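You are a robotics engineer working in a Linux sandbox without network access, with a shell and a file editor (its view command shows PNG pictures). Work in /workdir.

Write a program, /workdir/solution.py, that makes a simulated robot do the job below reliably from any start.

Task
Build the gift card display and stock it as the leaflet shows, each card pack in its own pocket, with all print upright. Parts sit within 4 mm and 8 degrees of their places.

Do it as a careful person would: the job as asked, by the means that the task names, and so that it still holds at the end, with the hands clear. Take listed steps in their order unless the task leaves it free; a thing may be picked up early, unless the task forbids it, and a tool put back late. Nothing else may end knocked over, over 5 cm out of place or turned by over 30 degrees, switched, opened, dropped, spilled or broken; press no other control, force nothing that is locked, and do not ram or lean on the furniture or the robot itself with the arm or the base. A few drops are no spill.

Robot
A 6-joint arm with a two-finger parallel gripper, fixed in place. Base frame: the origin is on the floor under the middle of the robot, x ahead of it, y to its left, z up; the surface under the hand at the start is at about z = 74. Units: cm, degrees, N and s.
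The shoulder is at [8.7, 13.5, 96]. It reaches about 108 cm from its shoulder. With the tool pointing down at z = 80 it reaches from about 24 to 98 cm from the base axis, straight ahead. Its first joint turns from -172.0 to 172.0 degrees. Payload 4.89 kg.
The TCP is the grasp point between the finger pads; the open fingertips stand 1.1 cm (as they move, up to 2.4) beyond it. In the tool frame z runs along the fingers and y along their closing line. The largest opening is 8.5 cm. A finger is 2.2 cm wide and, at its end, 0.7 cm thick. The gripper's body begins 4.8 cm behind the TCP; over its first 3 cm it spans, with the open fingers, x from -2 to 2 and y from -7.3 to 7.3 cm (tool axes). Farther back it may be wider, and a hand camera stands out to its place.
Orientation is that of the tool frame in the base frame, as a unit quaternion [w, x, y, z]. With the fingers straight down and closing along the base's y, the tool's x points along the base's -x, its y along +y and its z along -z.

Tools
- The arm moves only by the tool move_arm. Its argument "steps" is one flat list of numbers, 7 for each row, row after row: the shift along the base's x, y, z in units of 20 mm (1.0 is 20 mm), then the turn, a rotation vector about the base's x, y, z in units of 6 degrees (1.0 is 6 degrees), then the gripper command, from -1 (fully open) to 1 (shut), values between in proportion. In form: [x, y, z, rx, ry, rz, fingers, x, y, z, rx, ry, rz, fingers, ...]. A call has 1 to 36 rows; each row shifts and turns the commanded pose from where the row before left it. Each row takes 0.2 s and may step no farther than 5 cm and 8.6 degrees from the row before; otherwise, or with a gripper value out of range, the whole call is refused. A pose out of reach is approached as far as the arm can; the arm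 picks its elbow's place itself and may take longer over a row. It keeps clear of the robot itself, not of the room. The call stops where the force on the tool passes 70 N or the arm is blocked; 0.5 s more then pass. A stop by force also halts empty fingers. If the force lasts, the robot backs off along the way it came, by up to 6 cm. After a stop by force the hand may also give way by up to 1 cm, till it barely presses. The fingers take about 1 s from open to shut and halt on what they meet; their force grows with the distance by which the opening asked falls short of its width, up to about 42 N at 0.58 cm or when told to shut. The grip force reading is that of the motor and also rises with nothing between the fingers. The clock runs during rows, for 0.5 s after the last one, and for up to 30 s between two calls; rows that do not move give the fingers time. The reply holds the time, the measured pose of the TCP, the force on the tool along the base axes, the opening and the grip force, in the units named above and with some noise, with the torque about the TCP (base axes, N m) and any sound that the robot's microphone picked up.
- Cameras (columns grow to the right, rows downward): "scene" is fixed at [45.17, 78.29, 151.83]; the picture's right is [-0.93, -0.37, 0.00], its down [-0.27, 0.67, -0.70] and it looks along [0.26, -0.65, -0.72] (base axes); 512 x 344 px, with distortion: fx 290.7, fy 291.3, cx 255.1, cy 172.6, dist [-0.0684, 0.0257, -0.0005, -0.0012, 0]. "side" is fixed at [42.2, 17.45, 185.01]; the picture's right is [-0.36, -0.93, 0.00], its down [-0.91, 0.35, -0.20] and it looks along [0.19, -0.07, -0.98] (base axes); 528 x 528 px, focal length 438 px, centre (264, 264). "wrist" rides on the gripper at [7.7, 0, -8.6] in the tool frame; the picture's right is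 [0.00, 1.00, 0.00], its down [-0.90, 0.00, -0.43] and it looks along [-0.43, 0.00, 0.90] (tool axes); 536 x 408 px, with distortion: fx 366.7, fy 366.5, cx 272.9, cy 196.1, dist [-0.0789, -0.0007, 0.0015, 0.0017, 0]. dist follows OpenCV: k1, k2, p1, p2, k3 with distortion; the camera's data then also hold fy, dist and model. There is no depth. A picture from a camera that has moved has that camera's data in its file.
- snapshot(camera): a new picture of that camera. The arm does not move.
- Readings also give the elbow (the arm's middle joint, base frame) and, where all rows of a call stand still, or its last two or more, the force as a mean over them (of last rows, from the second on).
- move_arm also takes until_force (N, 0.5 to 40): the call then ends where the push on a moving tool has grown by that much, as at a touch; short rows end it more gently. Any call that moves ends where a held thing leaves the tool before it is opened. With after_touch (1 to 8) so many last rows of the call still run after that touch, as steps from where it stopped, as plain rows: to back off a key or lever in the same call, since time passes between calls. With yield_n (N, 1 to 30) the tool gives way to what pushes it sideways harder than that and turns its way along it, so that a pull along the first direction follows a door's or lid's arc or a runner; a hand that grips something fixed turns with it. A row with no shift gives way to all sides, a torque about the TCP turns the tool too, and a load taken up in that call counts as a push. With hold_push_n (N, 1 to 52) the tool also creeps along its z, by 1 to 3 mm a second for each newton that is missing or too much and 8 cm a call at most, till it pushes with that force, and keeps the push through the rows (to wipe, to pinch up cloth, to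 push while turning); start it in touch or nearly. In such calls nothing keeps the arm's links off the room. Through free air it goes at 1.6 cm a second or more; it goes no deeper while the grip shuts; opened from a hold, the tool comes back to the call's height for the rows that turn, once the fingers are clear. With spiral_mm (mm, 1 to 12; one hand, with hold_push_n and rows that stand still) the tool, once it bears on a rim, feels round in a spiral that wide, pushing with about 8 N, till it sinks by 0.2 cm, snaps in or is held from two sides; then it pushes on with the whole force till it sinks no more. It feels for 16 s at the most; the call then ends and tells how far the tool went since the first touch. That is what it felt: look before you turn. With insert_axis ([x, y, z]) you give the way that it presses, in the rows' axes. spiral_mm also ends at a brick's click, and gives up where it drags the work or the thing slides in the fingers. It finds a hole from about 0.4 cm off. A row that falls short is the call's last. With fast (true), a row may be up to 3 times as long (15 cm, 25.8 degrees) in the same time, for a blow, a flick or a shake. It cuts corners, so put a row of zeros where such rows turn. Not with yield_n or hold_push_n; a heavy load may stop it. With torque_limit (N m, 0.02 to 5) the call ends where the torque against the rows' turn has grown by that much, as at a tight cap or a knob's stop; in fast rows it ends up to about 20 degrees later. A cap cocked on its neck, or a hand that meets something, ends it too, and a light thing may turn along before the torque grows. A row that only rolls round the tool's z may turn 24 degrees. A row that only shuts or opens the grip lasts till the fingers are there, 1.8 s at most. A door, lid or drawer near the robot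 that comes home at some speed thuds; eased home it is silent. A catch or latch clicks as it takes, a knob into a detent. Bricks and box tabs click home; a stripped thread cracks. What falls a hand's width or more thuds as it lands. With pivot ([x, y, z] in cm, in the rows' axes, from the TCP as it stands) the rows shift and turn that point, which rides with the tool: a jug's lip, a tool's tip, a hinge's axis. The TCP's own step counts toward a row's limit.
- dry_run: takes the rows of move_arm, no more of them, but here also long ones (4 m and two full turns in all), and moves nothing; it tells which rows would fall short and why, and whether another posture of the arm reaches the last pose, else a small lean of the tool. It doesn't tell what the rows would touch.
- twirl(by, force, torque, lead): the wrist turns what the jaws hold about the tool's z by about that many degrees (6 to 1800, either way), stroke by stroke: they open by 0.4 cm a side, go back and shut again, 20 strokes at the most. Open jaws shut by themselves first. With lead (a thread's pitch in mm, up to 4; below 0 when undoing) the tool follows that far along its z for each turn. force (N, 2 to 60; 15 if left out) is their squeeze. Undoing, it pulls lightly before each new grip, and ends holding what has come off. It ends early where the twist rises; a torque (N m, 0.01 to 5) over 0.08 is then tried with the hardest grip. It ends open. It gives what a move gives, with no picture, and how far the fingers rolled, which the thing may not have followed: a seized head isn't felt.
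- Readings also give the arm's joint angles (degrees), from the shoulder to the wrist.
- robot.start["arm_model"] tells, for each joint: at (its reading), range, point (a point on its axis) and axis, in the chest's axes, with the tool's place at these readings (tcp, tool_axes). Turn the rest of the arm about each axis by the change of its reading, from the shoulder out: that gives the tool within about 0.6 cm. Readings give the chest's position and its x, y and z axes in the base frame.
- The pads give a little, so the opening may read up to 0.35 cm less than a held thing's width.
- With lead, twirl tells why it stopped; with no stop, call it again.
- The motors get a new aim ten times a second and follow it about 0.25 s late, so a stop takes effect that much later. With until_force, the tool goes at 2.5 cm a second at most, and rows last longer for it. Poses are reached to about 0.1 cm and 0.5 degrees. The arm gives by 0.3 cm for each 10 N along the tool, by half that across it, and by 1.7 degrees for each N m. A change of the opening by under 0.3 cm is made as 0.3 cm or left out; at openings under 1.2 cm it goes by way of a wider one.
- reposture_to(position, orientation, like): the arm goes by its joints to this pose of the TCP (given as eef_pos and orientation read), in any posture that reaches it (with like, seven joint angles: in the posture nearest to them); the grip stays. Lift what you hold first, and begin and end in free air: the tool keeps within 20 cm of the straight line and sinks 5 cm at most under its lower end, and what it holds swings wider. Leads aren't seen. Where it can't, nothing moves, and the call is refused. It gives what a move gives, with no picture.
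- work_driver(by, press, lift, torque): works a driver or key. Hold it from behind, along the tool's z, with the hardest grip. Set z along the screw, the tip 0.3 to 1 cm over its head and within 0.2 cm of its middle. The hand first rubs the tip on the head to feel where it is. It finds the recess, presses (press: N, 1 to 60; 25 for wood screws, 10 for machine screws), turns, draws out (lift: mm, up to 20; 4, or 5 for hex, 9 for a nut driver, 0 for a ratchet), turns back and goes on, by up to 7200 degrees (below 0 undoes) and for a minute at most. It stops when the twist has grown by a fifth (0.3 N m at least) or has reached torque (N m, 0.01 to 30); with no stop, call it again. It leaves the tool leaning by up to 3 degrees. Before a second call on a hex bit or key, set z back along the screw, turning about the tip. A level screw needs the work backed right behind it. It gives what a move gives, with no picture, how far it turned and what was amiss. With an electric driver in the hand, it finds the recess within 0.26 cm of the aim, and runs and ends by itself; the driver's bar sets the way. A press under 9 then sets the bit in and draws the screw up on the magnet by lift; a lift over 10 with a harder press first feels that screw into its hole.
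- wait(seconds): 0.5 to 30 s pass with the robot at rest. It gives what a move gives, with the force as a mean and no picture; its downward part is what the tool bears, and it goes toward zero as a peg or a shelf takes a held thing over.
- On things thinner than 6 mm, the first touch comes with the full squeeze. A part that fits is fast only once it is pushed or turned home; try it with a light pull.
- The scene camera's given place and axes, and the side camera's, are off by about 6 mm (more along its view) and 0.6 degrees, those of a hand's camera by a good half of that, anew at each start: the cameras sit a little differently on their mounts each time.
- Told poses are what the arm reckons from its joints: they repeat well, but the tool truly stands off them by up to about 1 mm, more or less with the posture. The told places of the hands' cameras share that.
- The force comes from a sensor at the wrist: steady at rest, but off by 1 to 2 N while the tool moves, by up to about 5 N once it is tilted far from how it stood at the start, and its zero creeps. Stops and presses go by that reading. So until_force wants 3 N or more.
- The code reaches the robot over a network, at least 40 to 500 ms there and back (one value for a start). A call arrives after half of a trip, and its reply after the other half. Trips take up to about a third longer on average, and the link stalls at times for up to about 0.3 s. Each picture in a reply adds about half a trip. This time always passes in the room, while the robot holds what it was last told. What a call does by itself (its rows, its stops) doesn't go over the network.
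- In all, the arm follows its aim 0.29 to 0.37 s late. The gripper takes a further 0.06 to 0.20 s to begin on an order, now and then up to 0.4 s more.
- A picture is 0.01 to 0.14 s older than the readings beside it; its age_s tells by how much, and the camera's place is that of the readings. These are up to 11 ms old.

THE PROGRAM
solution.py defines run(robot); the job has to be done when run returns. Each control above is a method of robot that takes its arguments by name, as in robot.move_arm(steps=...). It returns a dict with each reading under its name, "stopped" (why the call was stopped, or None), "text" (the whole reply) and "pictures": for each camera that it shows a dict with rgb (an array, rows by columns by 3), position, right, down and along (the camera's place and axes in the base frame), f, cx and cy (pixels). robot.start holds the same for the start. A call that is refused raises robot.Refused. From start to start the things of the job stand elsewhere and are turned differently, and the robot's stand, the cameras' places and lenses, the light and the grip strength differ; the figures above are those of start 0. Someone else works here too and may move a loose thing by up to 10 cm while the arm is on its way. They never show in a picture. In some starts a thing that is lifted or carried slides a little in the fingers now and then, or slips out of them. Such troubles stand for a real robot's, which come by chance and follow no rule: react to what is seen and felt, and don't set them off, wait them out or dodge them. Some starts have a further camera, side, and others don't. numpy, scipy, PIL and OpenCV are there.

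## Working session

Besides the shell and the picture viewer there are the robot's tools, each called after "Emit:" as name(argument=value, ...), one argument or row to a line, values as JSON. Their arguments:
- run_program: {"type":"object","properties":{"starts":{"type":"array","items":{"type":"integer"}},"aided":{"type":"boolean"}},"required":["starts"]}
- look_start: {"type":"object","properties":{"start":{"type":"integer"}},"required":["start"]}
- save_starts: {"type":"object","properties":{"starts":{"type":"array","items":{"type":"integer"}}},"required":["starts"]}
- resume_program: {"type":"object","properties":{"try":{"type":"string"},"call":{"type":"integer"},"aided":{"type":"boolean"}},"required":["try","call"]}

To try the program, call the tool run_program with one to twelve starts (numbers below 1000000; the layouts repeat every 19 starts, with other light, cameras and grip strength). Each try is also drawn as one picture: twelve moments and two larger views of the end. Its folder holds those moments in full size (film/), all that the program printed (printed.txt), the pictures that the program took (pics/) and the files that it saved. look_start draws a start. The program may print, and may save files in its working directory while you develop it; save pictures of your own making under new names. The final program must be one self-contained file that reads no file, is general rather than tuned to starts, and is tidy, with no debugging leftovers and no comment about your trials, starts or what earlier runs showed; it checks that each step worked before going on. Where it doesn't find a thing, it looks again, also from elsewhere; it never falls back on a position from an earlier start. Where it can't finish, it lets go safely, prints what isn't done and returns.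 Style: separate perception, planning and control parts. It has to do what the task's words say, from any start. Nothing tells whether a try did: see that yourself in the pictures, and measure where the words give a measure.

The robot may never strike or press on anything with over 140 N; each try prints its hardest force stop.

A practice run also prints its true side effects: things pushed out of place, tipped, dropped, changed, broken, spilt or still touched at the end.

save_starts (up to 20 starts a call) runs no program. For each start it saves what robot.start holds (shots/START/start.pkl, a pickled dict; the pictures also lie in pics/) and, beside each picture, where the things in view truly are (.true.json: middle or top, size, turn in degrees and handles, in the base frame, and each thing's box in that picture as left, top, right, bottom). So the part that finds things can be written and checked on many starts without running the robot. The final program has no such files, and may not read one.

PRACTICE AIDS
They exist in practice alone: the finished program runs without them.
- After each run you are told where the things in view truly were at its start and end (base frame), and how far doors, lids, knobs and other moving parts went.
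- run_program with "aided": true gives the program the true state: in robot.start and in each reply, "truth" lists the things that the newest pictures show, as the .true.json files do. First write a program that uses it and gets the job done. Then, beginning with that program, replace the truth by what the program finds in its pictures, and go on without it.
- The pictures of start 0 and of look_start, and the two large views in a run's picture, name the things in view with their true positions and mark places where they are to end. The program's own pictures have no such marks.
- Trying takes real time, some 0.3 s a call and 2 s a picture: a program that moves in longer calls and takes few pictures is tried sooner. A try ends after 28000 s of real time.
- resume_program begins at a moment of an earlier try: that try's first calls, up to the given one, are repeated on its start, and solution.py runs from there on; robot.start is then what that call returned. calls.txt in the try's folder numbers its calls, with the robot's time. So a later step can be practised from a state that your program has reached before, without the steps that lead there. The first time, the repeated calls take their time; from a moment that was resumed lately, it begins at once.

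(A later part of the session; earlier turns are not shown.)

```bash
cd /workdir/dev; cat src/60_kinematics.py src/70_planner.py
```

```text
# ======================================================================================
# Planning: reach, clearance and routes
# ======================================================================================

class Kinematics:
    """The arm's joints for a tool pose, in the elbow-up posture that it starts in."""

    LEAST_BEND = 13.0

    def __init__(self, start):
        model = start['arm_model']
        joints = [i for i, axis in enumerate(model['axis']) if np.linalg.norm(axis) > 0.5]
        points = np.array(model['point'], float)[joints] + start['chest position']
        across = np.array(model['axis'][joints[1]], float)
        tcp, along = np.array(model['tcp']) + start['chest position'], np.array(model['tool_axes'][2])
        self.hand = (tcp - points[4]) @ along
        wrist = tcp - self.hand * along
        self.origin = np.array([points[0, 0], points[0, 1], points[1, 2]])
        self.aside = (wrist - self.origin) @ across
        self.upper, self.fore, self.link = (np.linalg.norm(np.cross(end - start, across)) for start, end in
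                                            ((points[1], points[2]), (points[2], points[3]), (points[3], wrist)))
        self.limits = np.array(model['range'], float)[joints] + (5, -5)
        self.limits[2, 0] = self.LEAST_BEND

    def posture(self, tool):
        """Joint angles and spheres that fill the links, or None where the pose is out of reach."""
        along = tool[:3, 2]
        wrist = tool[:3, 3] - self.hand * along - self.origin
        radius = np.hypot(wrist[0], wrist[1])
        if radius < self.aside + 8:
            return None
        heading = np.arctan2(wrist[1], wrist[0]) - np.arcsin(self.aside / radius)
        ahead = np.array([np.cos(heading), np.sin(heading), 0])
        across = np.array([-ahead[1], ahead[0], 0])
        forward, rise = along @ ahead, along[2]
        link = unit(forward * UP - rise * ahead)
        fore_end = wrist - self.link * link - self.aside * across
        cosine = (fore_end @ fore_end - self.upper ** 2 - self.fore ** 2) / (2 * self.upper * self.fore)
        if abs(cosine) > 1 or abs(along @ across) > 0.96:
            return None
        bend = np.arccos(cosine)
        lean = np.arctan2(fore_end @ ahead, fore_end[2]) - np.arctan2(self.fore * np.sin(bend),
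                                                                      self.upper + self.fore * cosine)
        angles = np.degrees([heading, lean, bend, lean + bend + np.pi / 2 - np.arctan2(link @ ahead, link[2]),
                             np.arccos(along @ across), np.arctan2(tool[:3, 1] @ link, -tool[:3, 0] @ link)])
        if (angles < self.limits[:, 0]).any() or (angles > self.limits[:, 1]).any():
            return None
        elbow = self.upper * (np.sin(lean) * ahead + np.cos(lean) * UP)
        side = self.aside * across
        centres = np.vstack([np.linspace(elbow / 2, elbow, 5) + side, np.linspace(elbow, fore_end, 9),
                             np.linspace(fore_end + side / 2, fore_end + side, 2), [wrist - 5 * link, wrist]])
        return angles, np.hstack([centres + self.origin, np.full((len(centres), 1), 6.2)])

    def reaches(self, *tools):
        return all(self.posture(tool) is not None for tool in tools)

    def attitude(self, tool):
        """The tool's tilt from straight down, and its spin counted as the wrist would wind it."""
        axis = np.cross(-UP, tool[:3, 2])
        tilt = unit(axis) * angle_between(-UP, tool[:3, 2])
        level = frame(turn=-tilt) @ tool @ POINTING_DOWN
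        spin = np.degrees(np.arctan2(level[1, 0], level[0, 0]))
        posture = self.posture(tool)
        unwound = posture[0][0] - posture[0][5] if posture else np.degrees(np.arctan2(tool[1, 3], tool[0, 3]))
        return np.append(tilt, unwound + wrapped(spin - unwound))

    def between(self, start, end, shares):
        """Poses along the straight way from one pose to another."""
        first, last = self.attitude(start), self.attitude(end)
        poses = []
        for share in shares:
            attitude = first + share * (last - first)
            place = start[:3, 3] + share * (end[:3, 3] - start[:3, 3])
            poses.append(frame(place, attitude[:3]) @ frame(turn=attitude[3] * UP) @ POINTING_DOWN)
        return poses

    def span(self, start, end, shift, turn):
        """How many steps of this shift and turn lie between two poses."""
        change = self.attitude(end) - self.attitude(start)
        return max(np.linalg.norm(end[:3, 3] - start[:3, 3]) / shift,
                   (np.linalg.norm(change[:3]) + abs(change[3])) / turn)


def placed(pose, spheres):
    return np.hstack([carried(pose, spheres[:, :3]), spheres[:, 3:]])


def skin_spheres(shape, pose):
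    return np.hstack([carried(pose, shape.skin), np.zeros((len(shape.skin), 1))])


def clearance(spheres, things, enough=6.0):
    """The least distance from the spheres to the things, capped at what is enough."""
    least = enough
    for thing in things:
        shape = thing.shape
        local = carried(inverse(thing.pose), spheres[:, :3])
        rough = np.linalg.norm(np.maximum(np.abs(local - shape.middle) - shape.size / 2, 0), axis=1)
        near = rough - spheres[:, 3] < least
        if near.any():
            least = min(least, (shape.gaps(local[near]) - spheres[near, 3]).min())
    return least


def lowest(spheres):
    return (spheres[:, 2] - spheres[:, 3]).min()


class Router:
    """Finds ways for the hand, and what it holds, that keep clear of the known things."""

    HEADROOM, MARGIN = 7.0, 3.0

    def __init__(self, kinematics):
        self.kinematics = kinematics

    def room(self, tools, body, things, headroom=0.0):
        """The least clearance of arm and body over these poses; far below zero if out of reach."""
        postures = [self.kinematics.posture(tool) for tool in tools]
        if any(posture is None for posture in postures):
            return -99.0
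        if len(tools) > 1 and np.abs(np.diff([angles for angles, _ in postures], axis=0)).max() > 60:
            return -99.0
        spheres = np.vstack([placed(tool, body) for tool in tools] + [links for _, links in postures])
        return min(clearance(spheres, things), lowest(spheres) - TABLE_HEIGHT - headroom)

    def room_along(self, start, end, body, things, headroom=0.0):
        count = int(self.kinematics.span(start, end, 1.5, 7.0)) + 2
        return self.room(self.kinematics.between(start, end, np.linspace(0, 1, count)), body, things, headroom)

    def raised(self, tool, body, level, pull=0.0, lean=0.0):
        """The pose that has the body's lowest point at the level, leaning and drawn toward the robot."""
        inward = unit((self.kinematics.origin - tool[:3, 3]) * (1, 1, 0))
        high = frame(tool[:3, 3], lean * np.cross(UP, inward)) @ shifted(tool, -tool[:3, 3])
        high = shifted(high, UP * max(0.0, level - lowest(placed(high, body))))
        drawn = (shifted(high, distance * inward) for distance in np.arange(pull, pull + 30, 1.5))
        return next(filter(self.kinematics.reaches, drawn), None)

    def way_up(self, tool, body, things, level, pull, need):
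        """A pose at the level that the tool can go straight to with the room that it needs, or None."""
        highs = (self.raised(tool, body, level, pull + more, lean) for more in (0, 8) for lean in (0, 18, 36))
        return next((high for high in highs
                     if high is not None and self.room_along(tool, high, body, things) > need), None)

    def route(self, start, goal, body, things):
        """Waypoints up from the start, across and down to the goal, or None."""
        if not self.kinematics.reaches(goal):
            return None
        needs = [min(1.0, self.room([tool], body, things) - 0.1) for tool in (start, goal)]
        if self.kinematics.span(start, goal, 6, 25) < 1 and self.room_along(start, goal, body, things) > min(needs):
            return [goal]
        best = 1.2, None
        for pull, rise in itertools.product((0, 12), (0.1, 3, 6, 9, 12, 15, 19, 24)):
            level = TABLE_HEIGHT + self.HEADROOM + rise
            first = self.way_up(start, body, things, level, pull, needs[0])
            last = None if first is None else self.way_up(goal, body, things, level, pull, needs[1])
            room = 0 if last is None else self.room_along(first, last, body, things, self.HEADROOM - 4)
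            if room > best[0]:
                best = room, [first, last, goal]
            if room > self.MARGIN:
                break
        return best[1]


def viewpoint(target, distance, heading, slant):
    """The tool pose whose camera sees the target along the heading, at a slant from straight down."""
    tool = frame(turn=heading * UP) @ frame(turn=(0, 25.5 - slant, 0)) @ POINTING_DOWN
    camera = tool @ CAMERA_MOUNT
    return shifted(tool, np.asarray(target) - distance * camera[:3, 2] - camera[:3, 3])


# ======================================================================================
# Planning: seats, grasps and transfers
# ======================================================================================

@dataclass(eq=False)
class Seat:
    """A place for a part: its pose in the base's frame, or in the robot's if it isn't in the display."""
    name: str
    shape: Shape
    local: np.ndarray
    base: Thing = None
    supports: list = field(default_factory=list)
    colour: str = None
    part: Thing = None
    detour: float = 0.0

    def takes(self, part):
        return part.shape is self.shape and self.colour in (None, part.colour)

    @property
    def turns(self):
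        """The ways round in which a part may sit here."""
        return [np.eye(4), HALF_TURN] if self.base and self.shape in (SHELF, PACK) else [np.eye(4)]

    @property
    def pose(self):
        """Where the seat is, going by how the parts that carry it truly stand."""
        nominal, drifts = self.base.pose @ self.local if self.base else self.local, []
        for support in self.supports:
            if support.part:
                ideal = self.base.pose @ support.local
                touch = np.clip(carried(inverse(ideal), nominal[:3, 3]), support.shape.low, support.shape.high)
                drifts.append(carried(support.part.pose, touch) - carried(ideal, touch))
        return shifted(nominal, np.mean(drifts, axis=0) * (1, 1, 0)) if drifts else nominal

    def turn_of(self, part):
        """The way round in which the part stands here; None if it isn't well in its place."""
        for turn in self.turns if self.takes(part) and part.pose is not None else ():
            centre = frame(self.shape.middle)
            miss = offset(self.pose @ centre, part.pose @ turn @ centre)
            if np.linalg.norm(miss[:3]) < 0.35 and np.linalg.norm(miss[3:]) < 5:
                return turn
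        return None


def assembly_order(base, plan):
    """The seats in the leaflet's order."""
    names = {-1: 'left', 1: 'right'}
    sides = [Seat(f'{names[way]} side', SIDE, frame((way * SIDE_X, SIDE_Y, SLOT_FLOOR), 90 * UP), base)
             for way in names]
    shelves = [Seat(f'shelf {row + 1}', SHELF, frame((0, SIDE_Y + x, SLOT_FLOOR + floor - SHELF_LIP)), base, sides)
               for row, (x, floor) in enumerate(NOTCHES)]
    packs = [Seat(f'{plan[row, way]} pack', PACK, shelves[row].local @ frame((way * POCKET_X, 0, POCKET_FLOOR)),
                  base, [shelves[row]], plan[row, way]) for row in (2, 1, 0) for way in names]
    header = Seat('header', HEADER, frame((0, SIDE_Y + FORK_X, SLOT_FLOOR + FORK_FLOOR - HEADER_TAB)), base, sides)
    return [*sides, *shelves, *packs, header, Seat('strip', STRIP, frame((0, STRIP_Y, SLOT_FLOOR)), base)]


@dataclass(eq=False)
class Grasp:
    """The frame of the fingertips in a part's own frame, and the width that they close on."""
    tips: np.ndarray
    width: float
    cost: float

    def tool(self, pose, roll=0.0):
        """The tool's pose on a part at this pose; a roll leans it out of the plane of the pads."""
        return pose @ self.tips @ frame((0, 0, -0.5), (roll, 0, 0)) @ frame((0, 0, 0.5 - fingertip(self.width)))

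    @property
    def hold(self):
        return inverse(self.tool(np.eye(4)))

    def squared(self, hold):
        """A part's pose in the tool once the pads have drawn it into their plane."""
        step = offset(np.eye(4), hold @ inverse(self.hold)) * (1, 0, 1, 0, 1, 0)
        return frame(step[:3], step[3:]) @ self.hold


def face_grasps(shape):
    """Grasps on the two broad faces. The camera is on the side of the near end; pitch leans the hand that way."""
    half, top = shape.size[0] / 2, shape.size[2]
    if shape is SIDE:
        spots = [(way, x, z, pitch, cost + (way > 0) * 0.5) for way in (-1, 1)
                 for pitch in (0, 15, 30, 45, 60, -15, -30)
                 for x, z, cost in ((1.65, 7.9, 0), (6.4, 11.9, 1.5), (-3.15, 5.2, 2))]
    elif shape is SHELF:
        spots = [(way, x, 1.2, pitch, abs(x) / 4) for way in (-1, 1) for x in (0, -3, 3, -6, 6)
                 for pitch in (0, 15, 30, -15, -30, -45)]
    elif shape is PACK:
        spots = [(way, way * x, top - 1.6, pitch, abs(x) / 2) for way in (-1, 1) for x in (0, 2.6, -2.6)
                 for pitch in (0, 15, 30, 45, 60, -15, -30, -45)]
    else:
        depth = 3.0 if shape is HEADER else 0.9
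        ends = (6.5, 0), (6, 15), (5, 30), (4, 45), (3.5, 60), (3.2, 72), (7, -15), (7, -30), (9, -45), (3, 0)
        spots = [(way, way * (half - end), top - depth - max(pitch, 0) / 80, pitch, 3 * (end == 3))
                 for way in (-1, 1) for end, pitch in ends]
    return [Grasp(frame((x, 0, z), (0, way * pitch, 0)) @ frame(turn=(way > 0) * 180 * UP) @ POINTING_DOWN,
                  shape.size[1], cost) for way, x, z, pitch, cost in spots]


def edge_grasps(shape):
    """Grasps across a part that lies on either face, with the hand leaning to the end that is to come up."""
    x_axis, y_axis, _ = np.eye(3)
    if shape is SIDE:
        spots = [((4.185, 0, 8.6), 7.13, UP, 0.0), ((6.585, 0, 11.6), 2.33, UP, 0.5)]
    else:
        low, high = SHELF_LIP * (shape is SHELF), shape.size[2]
        spots = [((way * share * shape.size[0], 0, (low + high) / 2), high - low, way * x_axis, 4 * abs(share))
                 for way in (-1, 1) for share in (0, 0.15, 0.3, -0.15)]
    thin, found = shape.size[1] < 1, []
    for (spot, width, end, cost), face, lean, way in itertools.product(spots, (-1, 1), (45, 30, 18, 60, 0), (-1, 1)):
        sine, cosine = np.sin(np.radians(lean)), np.cos(np.radians(lean))
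        along, closing = -(cosine * face * y_axis + sine * end), way * face * np.cross(y_axis, end)
        tips = frame(spot + face * y_axis * ((0.05 if thin else 0.25) + 1.1 * sine - shape.size[1] / 2))
        tips[:3, :3] = np.column_stack([np.cross(closing, along), closing, along])
        found.append(Grasp(tips, width, 2 + cost + 0.5 * (way < 0) + (lean / 10 if thin else abs(lean - 40) / 30)))
    return found


@lru_cache(maxsize=None)
def grasps(shape):
    found = face_grasps(shape)
    if shape in (PACK, SHELF, STRIP):
        over = frame((0, 0, SHELF_LIP * (shape is SHELF))) @ flips(shape)[2]
        found += [replace(grasp, tips=over @ grasp.tips, cost=grasp.cost + 1) for grasp in found]
    return found if shape is HEADER else found + edge_grasps(shape)


@dataclass
class Pick:
    """How to take a part: the fingers come in with this opening, from this far back along the tool."""
    grasp: Grasp
    roll: float
    opening: float
    back: float
    lift: float

    def poses(self, part):
        grip = self.grasp.tool(part.pose, self.roll)
        return grip @ frame((0, 0, -self.back)), grip


@dataclass
class Drop:
    """How to set a part down: from the hover height to the release height, both over its place."""
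    hover: float
    release: float
    opening: float
    back: float
    in_slot: bool


@dataclass
class Transfer:
    part: Thing
    pick: Pick
    seat: Seat
    turn: np.ndarray


class Planner:
    """Chooses grasps that are in reach and keep clear of things, where a part is taken and where it goes."""

    ROOM, ARRIVAL, MOST_TILT, HIGHEST_RELEASE = 0.22, 2.2, 91, 1.65

    def __init__(self, router):
        self.router, self.kinematics = router, router.kinematics

    def way_out(self, tool, opening, part, others):
        """How far the open hand backs off to be clear of the part, and its least room on that way."""
        hand = hand_spheres(round(opening, 1))
        back = next((back for back in np.arange(1.0, 20, 0.5)
                     if clearance(placed(tool @ frame((0, 0, -back)), hand_spheres(0.0)), [part]) > 0.8), 20.0)
        tools = [tool @ frame((0, 0, -step)) for step in np.linspace(0, back, 5)]
        if clearance(np.vstack([placed(step, hand) for step in tools]), [part]) < 0.1:
            return back, -1.0
        return back, self.router.room(tools, hand, others)

    @staticmethod
    def hover_height(shape, pose, others):
        """The height over its place from which a part comes between the things round it."""
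        return next((height + 0.1 for height in np.arange(7, 0.9, -0.1)
                     if clearance(skin_spheres(shape, shifted(pose, height * UP)), others) < 0.45), 1.0)

    def pick(self, part, grasp, roll, lift, others):
        """The pick with the most room for the fingers, or None."""
        grip, options = grasp.tool(part.pose, roll), []
        if not self.kinematics.reaches(grip, shifted(grip, lift * UP)):
            return None
        for slack in (2.0, 1.4, 0.9):
            opening = min(FULL_OPENING, grasp.width + slack + abs(roll) / 25)
            back, room = self.way_out(grip, opening, part, others)
            options.append((min(room, slack / 2), Pick(grasp, roll, opening, back, lift)))
        room, pick = max(options, key=lambda option: option[0])
        return pick if room > self.ROOM else None

    def drop(self, part, hold, width, pose, others):
        """The deepest release of a part, held at this pose in the tool, that the hand has room for; or None."""
        tool = pose @ inverse(hold)
        if not self.kinematics.reaches(tool):
            return None
        hover = self.hover_height(part.shape, pose, others)
        if not self.kinematics.reaches(shifted(tool, (hover + self.ARRIVAL + 0.8) * UP)):
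            return None
        in_slot = [(release, 0.7, self.ROOM - 0.07 * release) for release in np.arange(0, self.HIGHEST_RELEASE, 0.1)]
        for release, slack, need in in_slot if hover > 2 else ((0, 1.6, 0.8), (0, 0.7, self.ROOM)):
            opening = float(np.clip(width + slack, 1.3, FULL_OPENING))
            there = replace(part, pose=shifted(pose, release * UP))
            back, room = self.way_out(shifted(tool, release * UP), opening, there, others)
            if room > need:
                return Drop(hover, release, opening, back, hover > 2)
        return None

    def strain(self, tool):
        """What it costs to tilt the tool and to wind the wrist that far."""
        tilt = angle_between(tool[:3, 2], -UP)
        if tilt > self.MOST_TILT:
            return np.inf
        return tilt / 30 + max(0.0, tilt - 62) / 8 + abs(self.kinematics.attitude(tool)[3]) / 400

    def ending(self, part, grasp, seats, others):
        """The cheapest of the seats for a part in this grasp, as (cost, seat, turn)."""
        goals = [(seat.detour + self.strain(grasp.tool(seat.pose @ turn)), seat, turn)
                 for seat in seats for turn in seat.turns]
        best = np.inf, None, None
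        for cost, seat, turn in sorted(goals, key=lambda goal: goal[0]):
            drop = cost < best[0] and self.drop(part, grasp.hold, grasp.width, seat.pose @ turn, others)
            if drop and cost + drop.release < best[0]:
                best = cost + drop.release, seat, turn
        return best

    def transfer(self, part, seats, others):
        """The best way to take the part and put it in one of the seats; None if there is none."""
        lift = self.hover_height(part.shape, part.pose, others)
        rolls = (0, 2, -2, 4, -4, 6, -6) if lift > 1.5 else (0, 6, -6, 11, -11, 16, -16, 22, -22)
        strains = [(grasp.cost + self.strain(grasp.tool(part.pose)), grasp) for grasp in grasps(part.shape)]
        choices = [(cost + abs(roll) * 2 / rolls[1], grasp, roll) for cost, grasp in strains for roll in rolls]
        endings, best = {}, (np.inf, None)
        for cost, grasp, roll in sorted(choices, key=lambda choice: choice[0]):
            if cost >= best[0]:
                break
            if grasp not in endings:
                endings[grasp] = self.ending(part, grasp, seats, others)
            extra, seat, turn = endings[grasp]
            pick = cost + extra < best[0] and self.pick(part, grasp, roll, lift + 0.3, others)
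            if pick:
                best = cost + extra, Transfer(part, pick, seat, turn)
        return best[1]

    def free_spots(self, near, others):
        """A few roomy spots on the table, at a handy distance from the robot."""
        spots = grid(np.arange(36, 81, 3), np.arange(-48, 49, 3), [TABLE_HEIGHT])
        spots = spots[np.abs(np.linalg.norm((spots - self.kinematics.origin)[:, :2], axis=1) - 60) < 13]
        rooms = np.array([clearance(np.array([[*spot + 2 * UP, 0]]), others, 22.0) for spot in spots])
        merits, chosen = rooms - 0.08 * np.linalg.norm(spots - near, axis=1), []
        for _ in range(3):
            chosen.append(spots[merits.argmax()])
            merits[np.linalg.norm(spots - chosen[-1], axis=1) < 8] = -np.inf
        return chosen

    def stopovers(self, part, seat, others):
        """Places where a part can be put for a new grasp: upright if it can be, else on its end, else flat."""
        upright, on_end = part.pose[2, 2] > 0.9, abs(part.pose[2, 0]) > 0.9
        ends = [] if upright or on_end else [(0, 90, 0), (0, -90, 0)]
        if part.shape in RACKS:
            return [Seat('slot of the strip', STRIP, seat.local @ turn @ STRIP.rest(tilt), seat.base)
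                    for turn in (np.eye(4), HALF_TURN) for tilt in ends if part.shape is STRIP]
        tilts = [(0, 0, 0), *ends, (90, 0, 0), (-90, 0, 0)][:1 if upright else None]
        return [Seat('free spot', part.shape, frame(spot, yaw * UP) @ part.shape.rest(tilt),
                     detour=rank + 20 * bool(tilt[1]) + 40 * bool(tilt[0]))
                for rank, spot in enumerate(self.free_spots(part.middle, others))
                for yaw in range(0, 360, 45) for tilt in tilts]

    def plan(self, seat, loose, things):
        """The next transfer toward filling the seat, or None.

        A part goes there directly, else to a stopover; failing that, a part that hems it in is moved away.
        """
        parts = sorted(filter(seat.takes, loose), key=lambda part: np.linalg.norm(part.middle - self.kinematics.origin))
        gaps = {other: clearance(skin_spheres(other.shape, other.pose), parts, 9.0) for other in loose
                if other not in parts and other.shape not in RACKS}
        neighbours = sorted((other for other in gaps if gaps[other] < 9.0), key=gaps.get)
        for direct, part in [*itertools.product((True, False), parts), *itertools.product([False], neighbours)]:
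            others = [thing for thing in things if thing is not part]
            transfer = self.transfer(part, [seat] if direct else self.stopovers(part, seat, others), others)
            if transfer:
                return transfer
        return None
```

```bash
cd /workdir/dev; cat src/80_control.py src/90_job.py
```

```text
# ======================================================================================
# Control: the arm
# ======================================================================================

class Trouble(Exception):
    """A step didn't go as planned."""


class Arm:
    """Moves the tool through poses, works the fingers and takes pictures."""

    MOST_ROWS, TOUCH = 36, 8

    def __init__(self, robot, kinematics, camera):
        self.robot, self.kinematics, self.camera = robot, kinematics, camera
        self.reading, self.asked = robot.start, FULL_OPENING

    @property
    def tool(self):
        w, x, y, z = self.reading['orientation']
        return frame(self.reading['eef_pos'], Rotation.from_quat([x, y, z, w]).as_rotvec(degrees=True))

    @property
    def opening(self):
        return float(self.reading['width'])

    @property
    def force(self):
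        return np.array(self.reading['ft_force'], float)

    def run(self, poses, **options):
        """Goes through the poses, a row for each; returns why it stopped, if it did."""
        fingers = float(np.clip(1 - 2 * self.asked / FULL_OPENING, -1, 1))
        for first in range(0, len(poses), self.MOST_ROWS):
            aim, rows = self.tool, []
            for pose in poses[first:first + self.MOST_ROWS]:
                shift, turn = pose[:3, 3] - aim[:3, 3], turn_of(pose @ inverse(aim))
                excess = max(1.0, np.linalg.norm(shift) / 4.9, np.linalg.norm(turn) / 8.5)
                rows += [*(shift / excess / 2), *(turn / excess / 6), fingers]
                aim = frame(aim[:3, 3] + shift / excess, turn_of(frame(turn=turn / excess) @ aim))
            try:
                self.reading = self.robot.move_arm(steps=[float(value) for value in rows], **options)
            except self.robot.Refused as refusal:
                return f'refused: {refusal}'
            miss = offset(aim, self.tool)
            if self.reading['stopped'] or np.linalg.norm(miss[:3]) > 1.0 or np.linalg.norm(miss[3:]) > 3:
                return self.reading['stopped'] or 'fell short'
        return None

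    def eased(self, start, end, shift, turn):
        """Poses from start to end that speed up and slow down gently."""
        span = self.kinematics.span(start, end, shift, turn)
        if span < 0.005:
            return []
        count = int(np.ceil(span + 2)) if span > 0.5 else 2
        speeds = np.minimum(np.minimum(np.arange(count), np.arange(count)[::-1]) + 1, 3.0)
        return self.kinematics.between(start, end, np.cumsum(speeds) / speeds.sum())

    def follow(self, waypoints, shift=4.0, turn=8.0):
        """Goes straight from waypoint to waypoint; returns why it stopped, if it did."""
        poses, start = [], self.tool
        for waypoint in waypoints:
            leg = self.eased(start, waypoint, shift, turn)
            if poses and len(poses) + len(leg) >= self.MOST_ROWS:
                stopped, poses = self.run(poses), []
                if stopped:
                    return stopped
            poses, start = poses + leg, waypoint
        return self.run(poses + [start])

    def slide(self, shift, step=1.0):
        """Shifts the tool without turning it; returns why it stopped, if it did."""
        return self.follow([shifted(self.tool, shift)], step)

    def feel(self, shift, force, step=0.3):
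        """Shifts the tool slowly, or till it touches; returns why it stopped, if it did."""
        count = int(np.linalg.norm(shift) / step) + 1
        return self.run([shifted(self.tool, shift * (i + 1) / count) for i in range(count)], until_force=force)

    def align(self, hold, goal):
        """Brings a frame that rides with the tool to the goal, first its turn and then its place, or till it touches."""
        for attempt in range(5):
            now = self.tool @ hold
            miss = goal[:3, 3] - now[:3, 3]
            if attempt < 3 and np.abs(turn_of(goal @ inverse(now))).max() > 0.33:
                end = goal @ inverse(hold)
                stopped = self.run(self.eased(self.tool, end, 0.5, 2.0) + [end], until_force=self.TOUCH)
            elif np.linalg.norm(miss[:2]) > 0.05 or abs(miss[2]) > 0.15:
                stopped = self.feel(miss, self.TOUCH, 0.5)
            else:
                break
            if stopped:
                return stopped
        return None

    def grip(self, opening):
        self.asked = opening
        return self.run([self.tool] * 2)

    def picture(self):
        picture = Picture(self.robot.snapshot(camera='wrist')['pictures']['wrist'], self.camera, self.opening)
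        self.camera.note_mount(inverse(self.tool) @ picture.told)
        return picture


class Hand:
    """Takes the gripper, its camera and the part that it holds round the known things."""

    def __init__(self, arm, router, scene):
        self.arm, self.router, self.scene = arm, router, scene
        self.part, self.hold = None, None

    @property
    def body(self):
        spheres = hand_spheres(round(self.arm.opening, 1))
        return np.vstack([spheres, skin_spheres(self.part.shape, self.hold)]) if self.part else spheres

    def travel(self, goal, room=-1.0):
        """Goes to the goal; False if there is no way, or if there isn't that much room there."""
        things = self.scene.known(self.part)
        if goal is None or self.router.room([goal], self.body, things) < room:
            return False
        waypoints = self.router.route(self.arm.tool, goal, self.body, things)
        stopped = waypoints and self.arm.follow(waypoints, *((3.0, 7.0) if self.part else (4.0, 8.0)))
        if stopped:
            raise Trouble(f'the arm stopped on its way: {stopped}')
        return bool(waypoints)

    def look(self, target, views, count=1):
        """Pictures of the target from the first views (distance, heading, slant) that the hand can get to."""
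        reached = (self.arm.picture() for view in views if self.travel(viewpoint(target, *view), 1.5))
        return list(itertools.islice(reached, count))

    def measure(self, fresh=False):
        """Takes a picture and sees how the part lies in the hand; gives the picture and whether the part shows."""
        if self.arm.opening < 0.2:
            raise Trouble(f'the {self.part.name} has slipped out')
        picture = self.arm.picture()
        self.part.pose = picture.tool @ self.hold
        seen = self.scene.hold_in(picture, self.part, fresh)
        self.hold = inverse(picture.tool) @ self.part.pose
        return picture, seen

    def let_go(self, opening, back):
        self.arm.grip(opening)
        self.part = None
        self.arm.feel(-back * self.arm.tool[:3, 2], 12, 0.5)

    def rise(self):
        """Lifts the empty hand over the things round it and opens it."""
        tool = self.arm.tool
        tops = [thing.heights[1] for thing in self.scene.known(self.scene.leaflet)
                if np.linalg.norm((thing.middle - tool[:3, 3])[:2]) < 20]
        clear = self.router.raised(tool, hand_spheres(FULL_OPENING), TABLE_HEIGHT + max([6, *tops]) + 1, 0)
        if not self.travel(clear):
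            self.arm.feel(8 * UP, self.arm.TOUCH, 0.5)
        self.arm.grip(FULL_OPENING)


# ======================================================================================
# Control: looking round
# ======================================================================================

SURVEYS = [[((44, -2), 60, -5, 10), ((48, 38), 60, 45, 12), ((78, 38), 54, 65, 22), ((86, 14), 56, 0, 32),
            ((86, -14), 56, -15, 32), ((64, 20), 52, -70, 22), ((76, -40), 54, -70, 22), ((46, -42), 60, -55, 12),
            ((62, -28), 52, 70, 22)],
           [((40, -30), 54, -100, 15), ((70, -44), 54, -35, 28), ((72, -14), 52, -75, 25), ((90, 0), 58, 0, 38),
            ((72, 14), 52, 75, 25), ((70, 44), 54, 25, 28), ((40, 30), 54, 100, 15), ((46, 0), 52, 60, 18)]]
BASE_VIEWS = [[(36, 100, 15), (36, 0, 15), (36, -100, 15), (34, 0, 50)],
              [(40, 55, 25), (40, -55, 25), (42, 0, 35), (32, 20, 20)]]


class Lookout:
    """Takes the pictures that the scene needs, and more from elsewhere where something isn't found."""

    def __init__(self, hand):
        self.hand, self.scene, self.seats = hand, hand.scene, []

    @property
    def display(self):
        return [self.scene.base] + [seat.part for seat in self.seats if seat.part]

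    @property
    def loose(self):
        return [part for part in self.scene.known(*self.display) if part in self.scene.parts]

    def survey(self, views):
        return [picture for spot, *view in views for picture in self.hand.look((*spot, TABLE_HEIGHT + 2), [view])]

    def look_round(self, spot, distance=42):
        """Pictures of a spot from the robot's side and from both hands."""
        bearing, pictures = heading_of(spot - self.hand.router.kinematics.origin), []
        for turn in (75, 0, -75):
            views = [(distance + farther, bearing + share * turn, slant) for share in (1, 0.7, 0.4)
                     for farther in (0, 8) for slant in (28, 40, 15, 52)]
            pictures += self.hand.look(spot, views)
        return pictures

    def take_stock(self):
        """Finds all things and reads the leaflet."""
        scene, pictures = self.scene, []
        for views, close_views in zip(SURVEYS, BASE_VIEWS):
            pictures += self.survey(views)
            scene.sketch(pictures)
            if scene.base.pose is not None:
                pictures += self.hand.look(scene.base.middle + 1.3 * UP, close_views, len(close_views))
                if calibrate(scene.camera, pictures, scene.base):
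                    break
        else:
            raise Trouble('the base is not found')
        scene.leaflet.pose = None
        scene.find_missing(pictures)
        if scene.missing():
            pictures = self.survey(SURVEYS[1])
            scene.find_missing(pictures, fallen=True)
        if scene.leaflet.pose is None:
            raise Trouble('the leaflet is not found')
        plan = scene.read_plan(pictures) or scene.read_plan(self.look_round(scene.leaflet.middle, 50))
        if plan is None:
            raise Trouble('the leaflet cannot be read')
        self.seats = assembly_order(scene.base, plan)

    def view_display(self, target, turns=(0,)):
        """Pictures of the display from its front, turned by so much."""
        ahead = heading_of(self.scene.base.pose[:3, 1])
        return [picture for turn in turns for picture in self.hand.look(target, [
            (distance, ahead + turn + aside, slant) for aside in (0, 25, -25, 60, -60)
            for distance in (34, 40) for slant in (45, 35, 25)])]

    def sits(self, seat, part, pictures):
        """Whether the pictures show the part in the seat, with its print upright and to the front."""
        self.scene.find_at(part, pictures, seat.pose)
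        self.scene.face_print(part, pictures, either_way_up=True, enough=0.16)
        return seat.turn_of(part) is not None

    def check(self, seat, part):
        """Notes a part as seated if it is seen in its seat."""
        target = carried(self.scene.base.pose, seat.local[:3, 3] / 2 + 5 * UP)
        for turns in ((0,), (40, -40)):
            pictures = self.view_display(target, turns)
            self.scene.register(pictures, self.display)
            if self.sits(seat, part, pictures):
                seat.part = part
                return
        raise Trouble(f'the {seat.name} is not in its seat')

    def check_stopover(self, part):
        if not self.scene.refit(part, self.look_round(part.middle, 36), freedom(part, 0.8)):
            raise Trouble(f'the {part.name} does not stand as it was put')

    def inspect(self):
        """Looks over the whole display, and counts a seat as empty again if its part is no longer in it."""
        pictures = self.view_display(self.scene.base.middle + 7 * UP, (35, -35, 0))
        self.scene.register(pictures, self.display)
        for seat in self.seats:
            if seat.part and seat.shape in PRINTED and not self.sits(seat, seat.part, pictures):
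                seat.part = None

    def review(self, spot, seat=None):
        """Finds again whatever has moved or fallen round a spot; a part may have fallen into its seat."""
        scene, middle = self.scene, self.scene.base.middle
        front = self.view_display(middle + 4 * UP)
        if not scene.register(front, self.display) and not scene.relocate(self.look_round(middle, 50), self.display):
            raise Trouble('the display is lost from sight')
        pictures = self.look_round(np.append(spot[:2], TABLE_HEIGHT + 2))
        scene.forget_moved(self.loose, pictures)
        for part in list(filter(seat.takes, scene.missing()))[:1] if seat else ():
            scene.find_at(part, front, seat.pose)
        scene.find_missing(pictures, [(centre - 30, centre + 30) for centre in spot[:2]], fallen=True)
        for views in SURVEYS:
            if scene.missing():
                scene.find_missing(self.survey(views), fallen=True)


# ======================================================================================
# Control: the job
# ======================================================================================

class Job:
    """Fills the seats in their order, and takes up again what goes wrong."""

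    ROUNDS, MOST_ATTEMPTS = 2, 12
    NUDGES = (0, 0), (0, 0), (0.12, 0), (-0.12, 0), (0, 0.12), (0, -0.12)

    def __init__(self, robot):
        self.scene, kinematics = Scene(), Kinematics(robot.start)
        self.arm, self.router = Arm(robot, kinematics, self.scene.camera), Router(kinematics)
        self.planner, self.hand = Planner(self.router), Hand(self.arm, self.router, self.scene)
        self.lookout = Lookout(self.hand)
        self.attempts, self.vouched, self.home = Counter(), set(), None

    def confirm(self, part, shift):
        """Sees from here that the part is where it was, unless other views have just vouched for it."""
        if not self.scene.refit(part, [self.arm.picture()], freedom(part, shift)) and part not in self.vouched:
            raise Trouble(f'the {part.name} has moved')

    def approach(self, part, pick):
        """Brings the open fingers in line with the part, looking at it on the way."""
        hand, entry = self.hand, pick.poses(part)[0]
        stands = (self.router.raised(shifted(entry @ frame((0, 0, -back)), rise * UP), hand.body, 0, 0)
                  for back, rise in itertools.product((4, 7, 10, 14), (0, 3, 6)))
        if not any(hand.travel(stand, 1.5) for stand in stands):
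            raise Trouble(f'there is no way to the {part.name}')
        self.confirm(part, 0.8)
        self.arm.grip(pick.opening)
        if not hand.travel(pick.poses(part)[0]):
            raise Trouble(f'there is no way to the {part.name}')
        self.confirm(part, 0.5)
        entry = pick.poses(part)[0]
        if np.abs(offset(self.arm.tool, entry) / (0.25, 0.25, 1, 1.5, 1.5, 1.5)).max() > 1:
            self.arm.align(np.eye(4), entry)

    def take(self, part, pick):
        arm, hand = self.arm, self.hand
        self.approach(part, pick)
        if arm.feel(pick.poses(part)[1][:3, 3] - arm.tool[:3, 3], arm.TOUCH, 0.5):
            hand.let_go(pick.opening, pick.back)
            raise Trouble(f'the fingers met something at the {part.name}')
        arm.grip(0.0)
        if abs(arm.opening - pick.grasp.width) > 0.3:
            hand.let_go(pick.opening, pick.back)
            raise Trouble(f'the {part.name} is not in the grip')
        self.home = Seat(f'old place of the {part.name}', part.shape, part.pose)
        hand.part, hand.hold = part, pick.grasp.squared(inverse(arm.tool) @ part.pose)
        stopped = arm.slide(pick.lift * UP, 0.6)
        if stopped:
            raise Trouble(f'the {part.name} did not come up: {stopped}')
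        if not hand.measure(fresh=True)[1] and part not in self.vouched:
            arm.feel(-pick.lift * UP, arm.TOUCH)
            part.pose = self.home.pose
            hand.let_go(pick.opening, pick.back)
            raise Trouble(f'the {part.name} is not held as it should be')

    def plan_drop(self, seat, turn):
        part = self.hand.part
        drop = self.planner.drop(part, self.hand.hold, self.arm.opening, seat.pose @ turn, self.scene.known(part))
        if drop is None:
            raise Trouble(f'the hand has no room at the {seat.name}')
        return drop

    def measure(self, seat):
        """Sees how the part lies in the hand and where the display stands from here."""
        picture, _ = self.hand.measure()
        if seat.base and not self.scene.register([picture], self.lookout.display):
            raise Trouble('the display has moved')
        for support in seat.supports:
            if support.shape is SHELF:
                self.scene.refit(support.part, [picture], (0.25, 0.15, 0.05, 0.1, 0.1, 0.5))

    def put(self, seat, turn):
        """Lowers the held part into the seat and lets it go there."""
        arm, hand, skin = self.arm, self.hand, self.hand.part.shape.skin

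        def over_seat(height, nudge=(0, 0)):
            return shifted(seat.pose @ turn, seat.pose[:3, :2] @ nudge + height * UP)

        def heights():
            return (carried(arm.tool @ hand.hold, skin) - carried(over_seat(0), skin))[:, 2]

        drop = self.plan_drop(seat, turn)
        if not hand.travel(over_seat(drop.hover + self.planner.ARRIVAL) @ inverse(hand.hold)):
            raise Trouble(f'there is no way to the {seat.name}')
        for nudge in self.NUDGES:
            self.measure(seat)
            drop = self.plan_drop(seat, turn)
            arm.align(hand.hold, over_seat(drop.hover + 0.2))
            self.measure(seat)
            arm.align(hand.hold, over_seat(drop.hover, nudge))
            load, depth = arm.force[2], heights().mean() - (drop.release or -0.15)
            bears = arm.feel(-depth * UP, 15 if drop.in_slot else 6) or arm.force[2] > load + 5
            self.measure(seat)
            if heights().max() < 0.9 + (0 if bears else drop.release):
                hand.part.pose = seat.pose @ turn
                hand.let_go(drop.opening, drop.back)
                return
            arm.slide((drop.hover + 1.0 - heights().min()) * UP, 0.6)
        raise Trouble(f'the {hand.part.name} did not go in')

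    def empty_hand(self):
        """Puts a held part back where it stood; failing that, lowers it till it rests and lets it go."""
        arm, hand = self.arm, self.hand
        if hand.part:
            arm.grip(0.0)
            with suppress(Trouble):
                if arm.opening > 0.2:
                    self.put(self.home, np.eye(4))
        if hand.part:
            hand.part.pose = arm.tool @ hand.hold
            hand.part.forget()
            if arm.opening > 0.2:
                arm.feel((TABLE_HEIGHT - lowest(placed(arm.tool, hand.body))) * UP, 5, 0.5)
                hand.let_go(min(arm.opening + 1.0, FULL_OPENING), 3.0)
            hand.part = None

    def recover(self, seat, part, before):
        """Empties the hand and finds out what is where now."""
        self.empty_hand()
        self.hand.rise()
        self.lookout.review(carried(part.last_seen if part.pose is None else part.pose, part.shape.middle), seat)
        if part.pose is not None and np.abs(offset(before, part.pose) / (1, 1, 1, 8, 8, 8)).max() < 0.5:
            self.vouched.add(part)
        else:
            self.vouched.discard(part)

    def carry_out(self, transfer, seat):
        self.take(transfer.part, transfer.pick)
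        self.put(transfer.seat, transfer.turn)
        self.hand.rise()
        if transfer.seat is seat:
            self.lookout.check(seat, transfer.part)
        else:
            self.lookout.check_stopover(transfer.part)

    def advance(self, seat):
        """Takes the next step toward filling the seat, and looks again if that goes wrong."""
        parts = list(filter(seat.takes, self.lookout.loose))
        arrived = [part for part in parts if seat.turn_of(part) is not None]
        transfer = None if arrived else self.planner.plan(seat, self.lookout.loose, self.scene.known())
        part = transfer.part if transfer else (arrived or parts)[0]
        before = part.pose
        self.attempts[seat] += 1 if transfer else 4
        try:
            if arrived:
                self.lookout.check(seat, part)
            elif transfer:
                self.carry_out(transfer, seat)
            else:
                raise Trouble(f'no grasp is found for the {seat.name}')
        except Trouble as trouble:
            print(f'Looking again, as {trouble}.')
            self.recover(seat, part, before)

    def empty_seats(self):
        return [seat for seat in self.lookout.seats if not seat.part]

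    def next_seat(self):
        """The first empty seat that can be filled."""
        return next((seat for seat in self.empty_seats()
                     if self.attempts[seat] < self.MOST_ATTEMPTS and any(map(seat.takes, self.lookout.loose))
                     and all(support.part for support in seat.supports)), None)

    def work(self):
        self.lookout.take_stock()
        for rounds_left in reversed(range(self.ROUNDS)):
            self.attempts.clear()
            for seat in iter(self.next_seat, None):
                self.advance(seat)
            self.lookout.inspect()
            if not self.empty_seats():
                return
            if rounds_left:
                self.lookout.review(self.scene.base.middle, self.empty_seats()[0])
        raise Trouble('all attempts are used up')


def run(robot):
    job = Job(robot)
    try:
        job.work()
        print('The display is built and stocked.')
    except Trouble as trouble:
        job.empty_hand()
        with suppress(Trouble):
            job.hand.rise()
        undone = ', '.join(seat.name for seat in job.empty_seats()) or 'everything'
        print(f'Stopped, as {trouble}. Not done: {undone}.')
```

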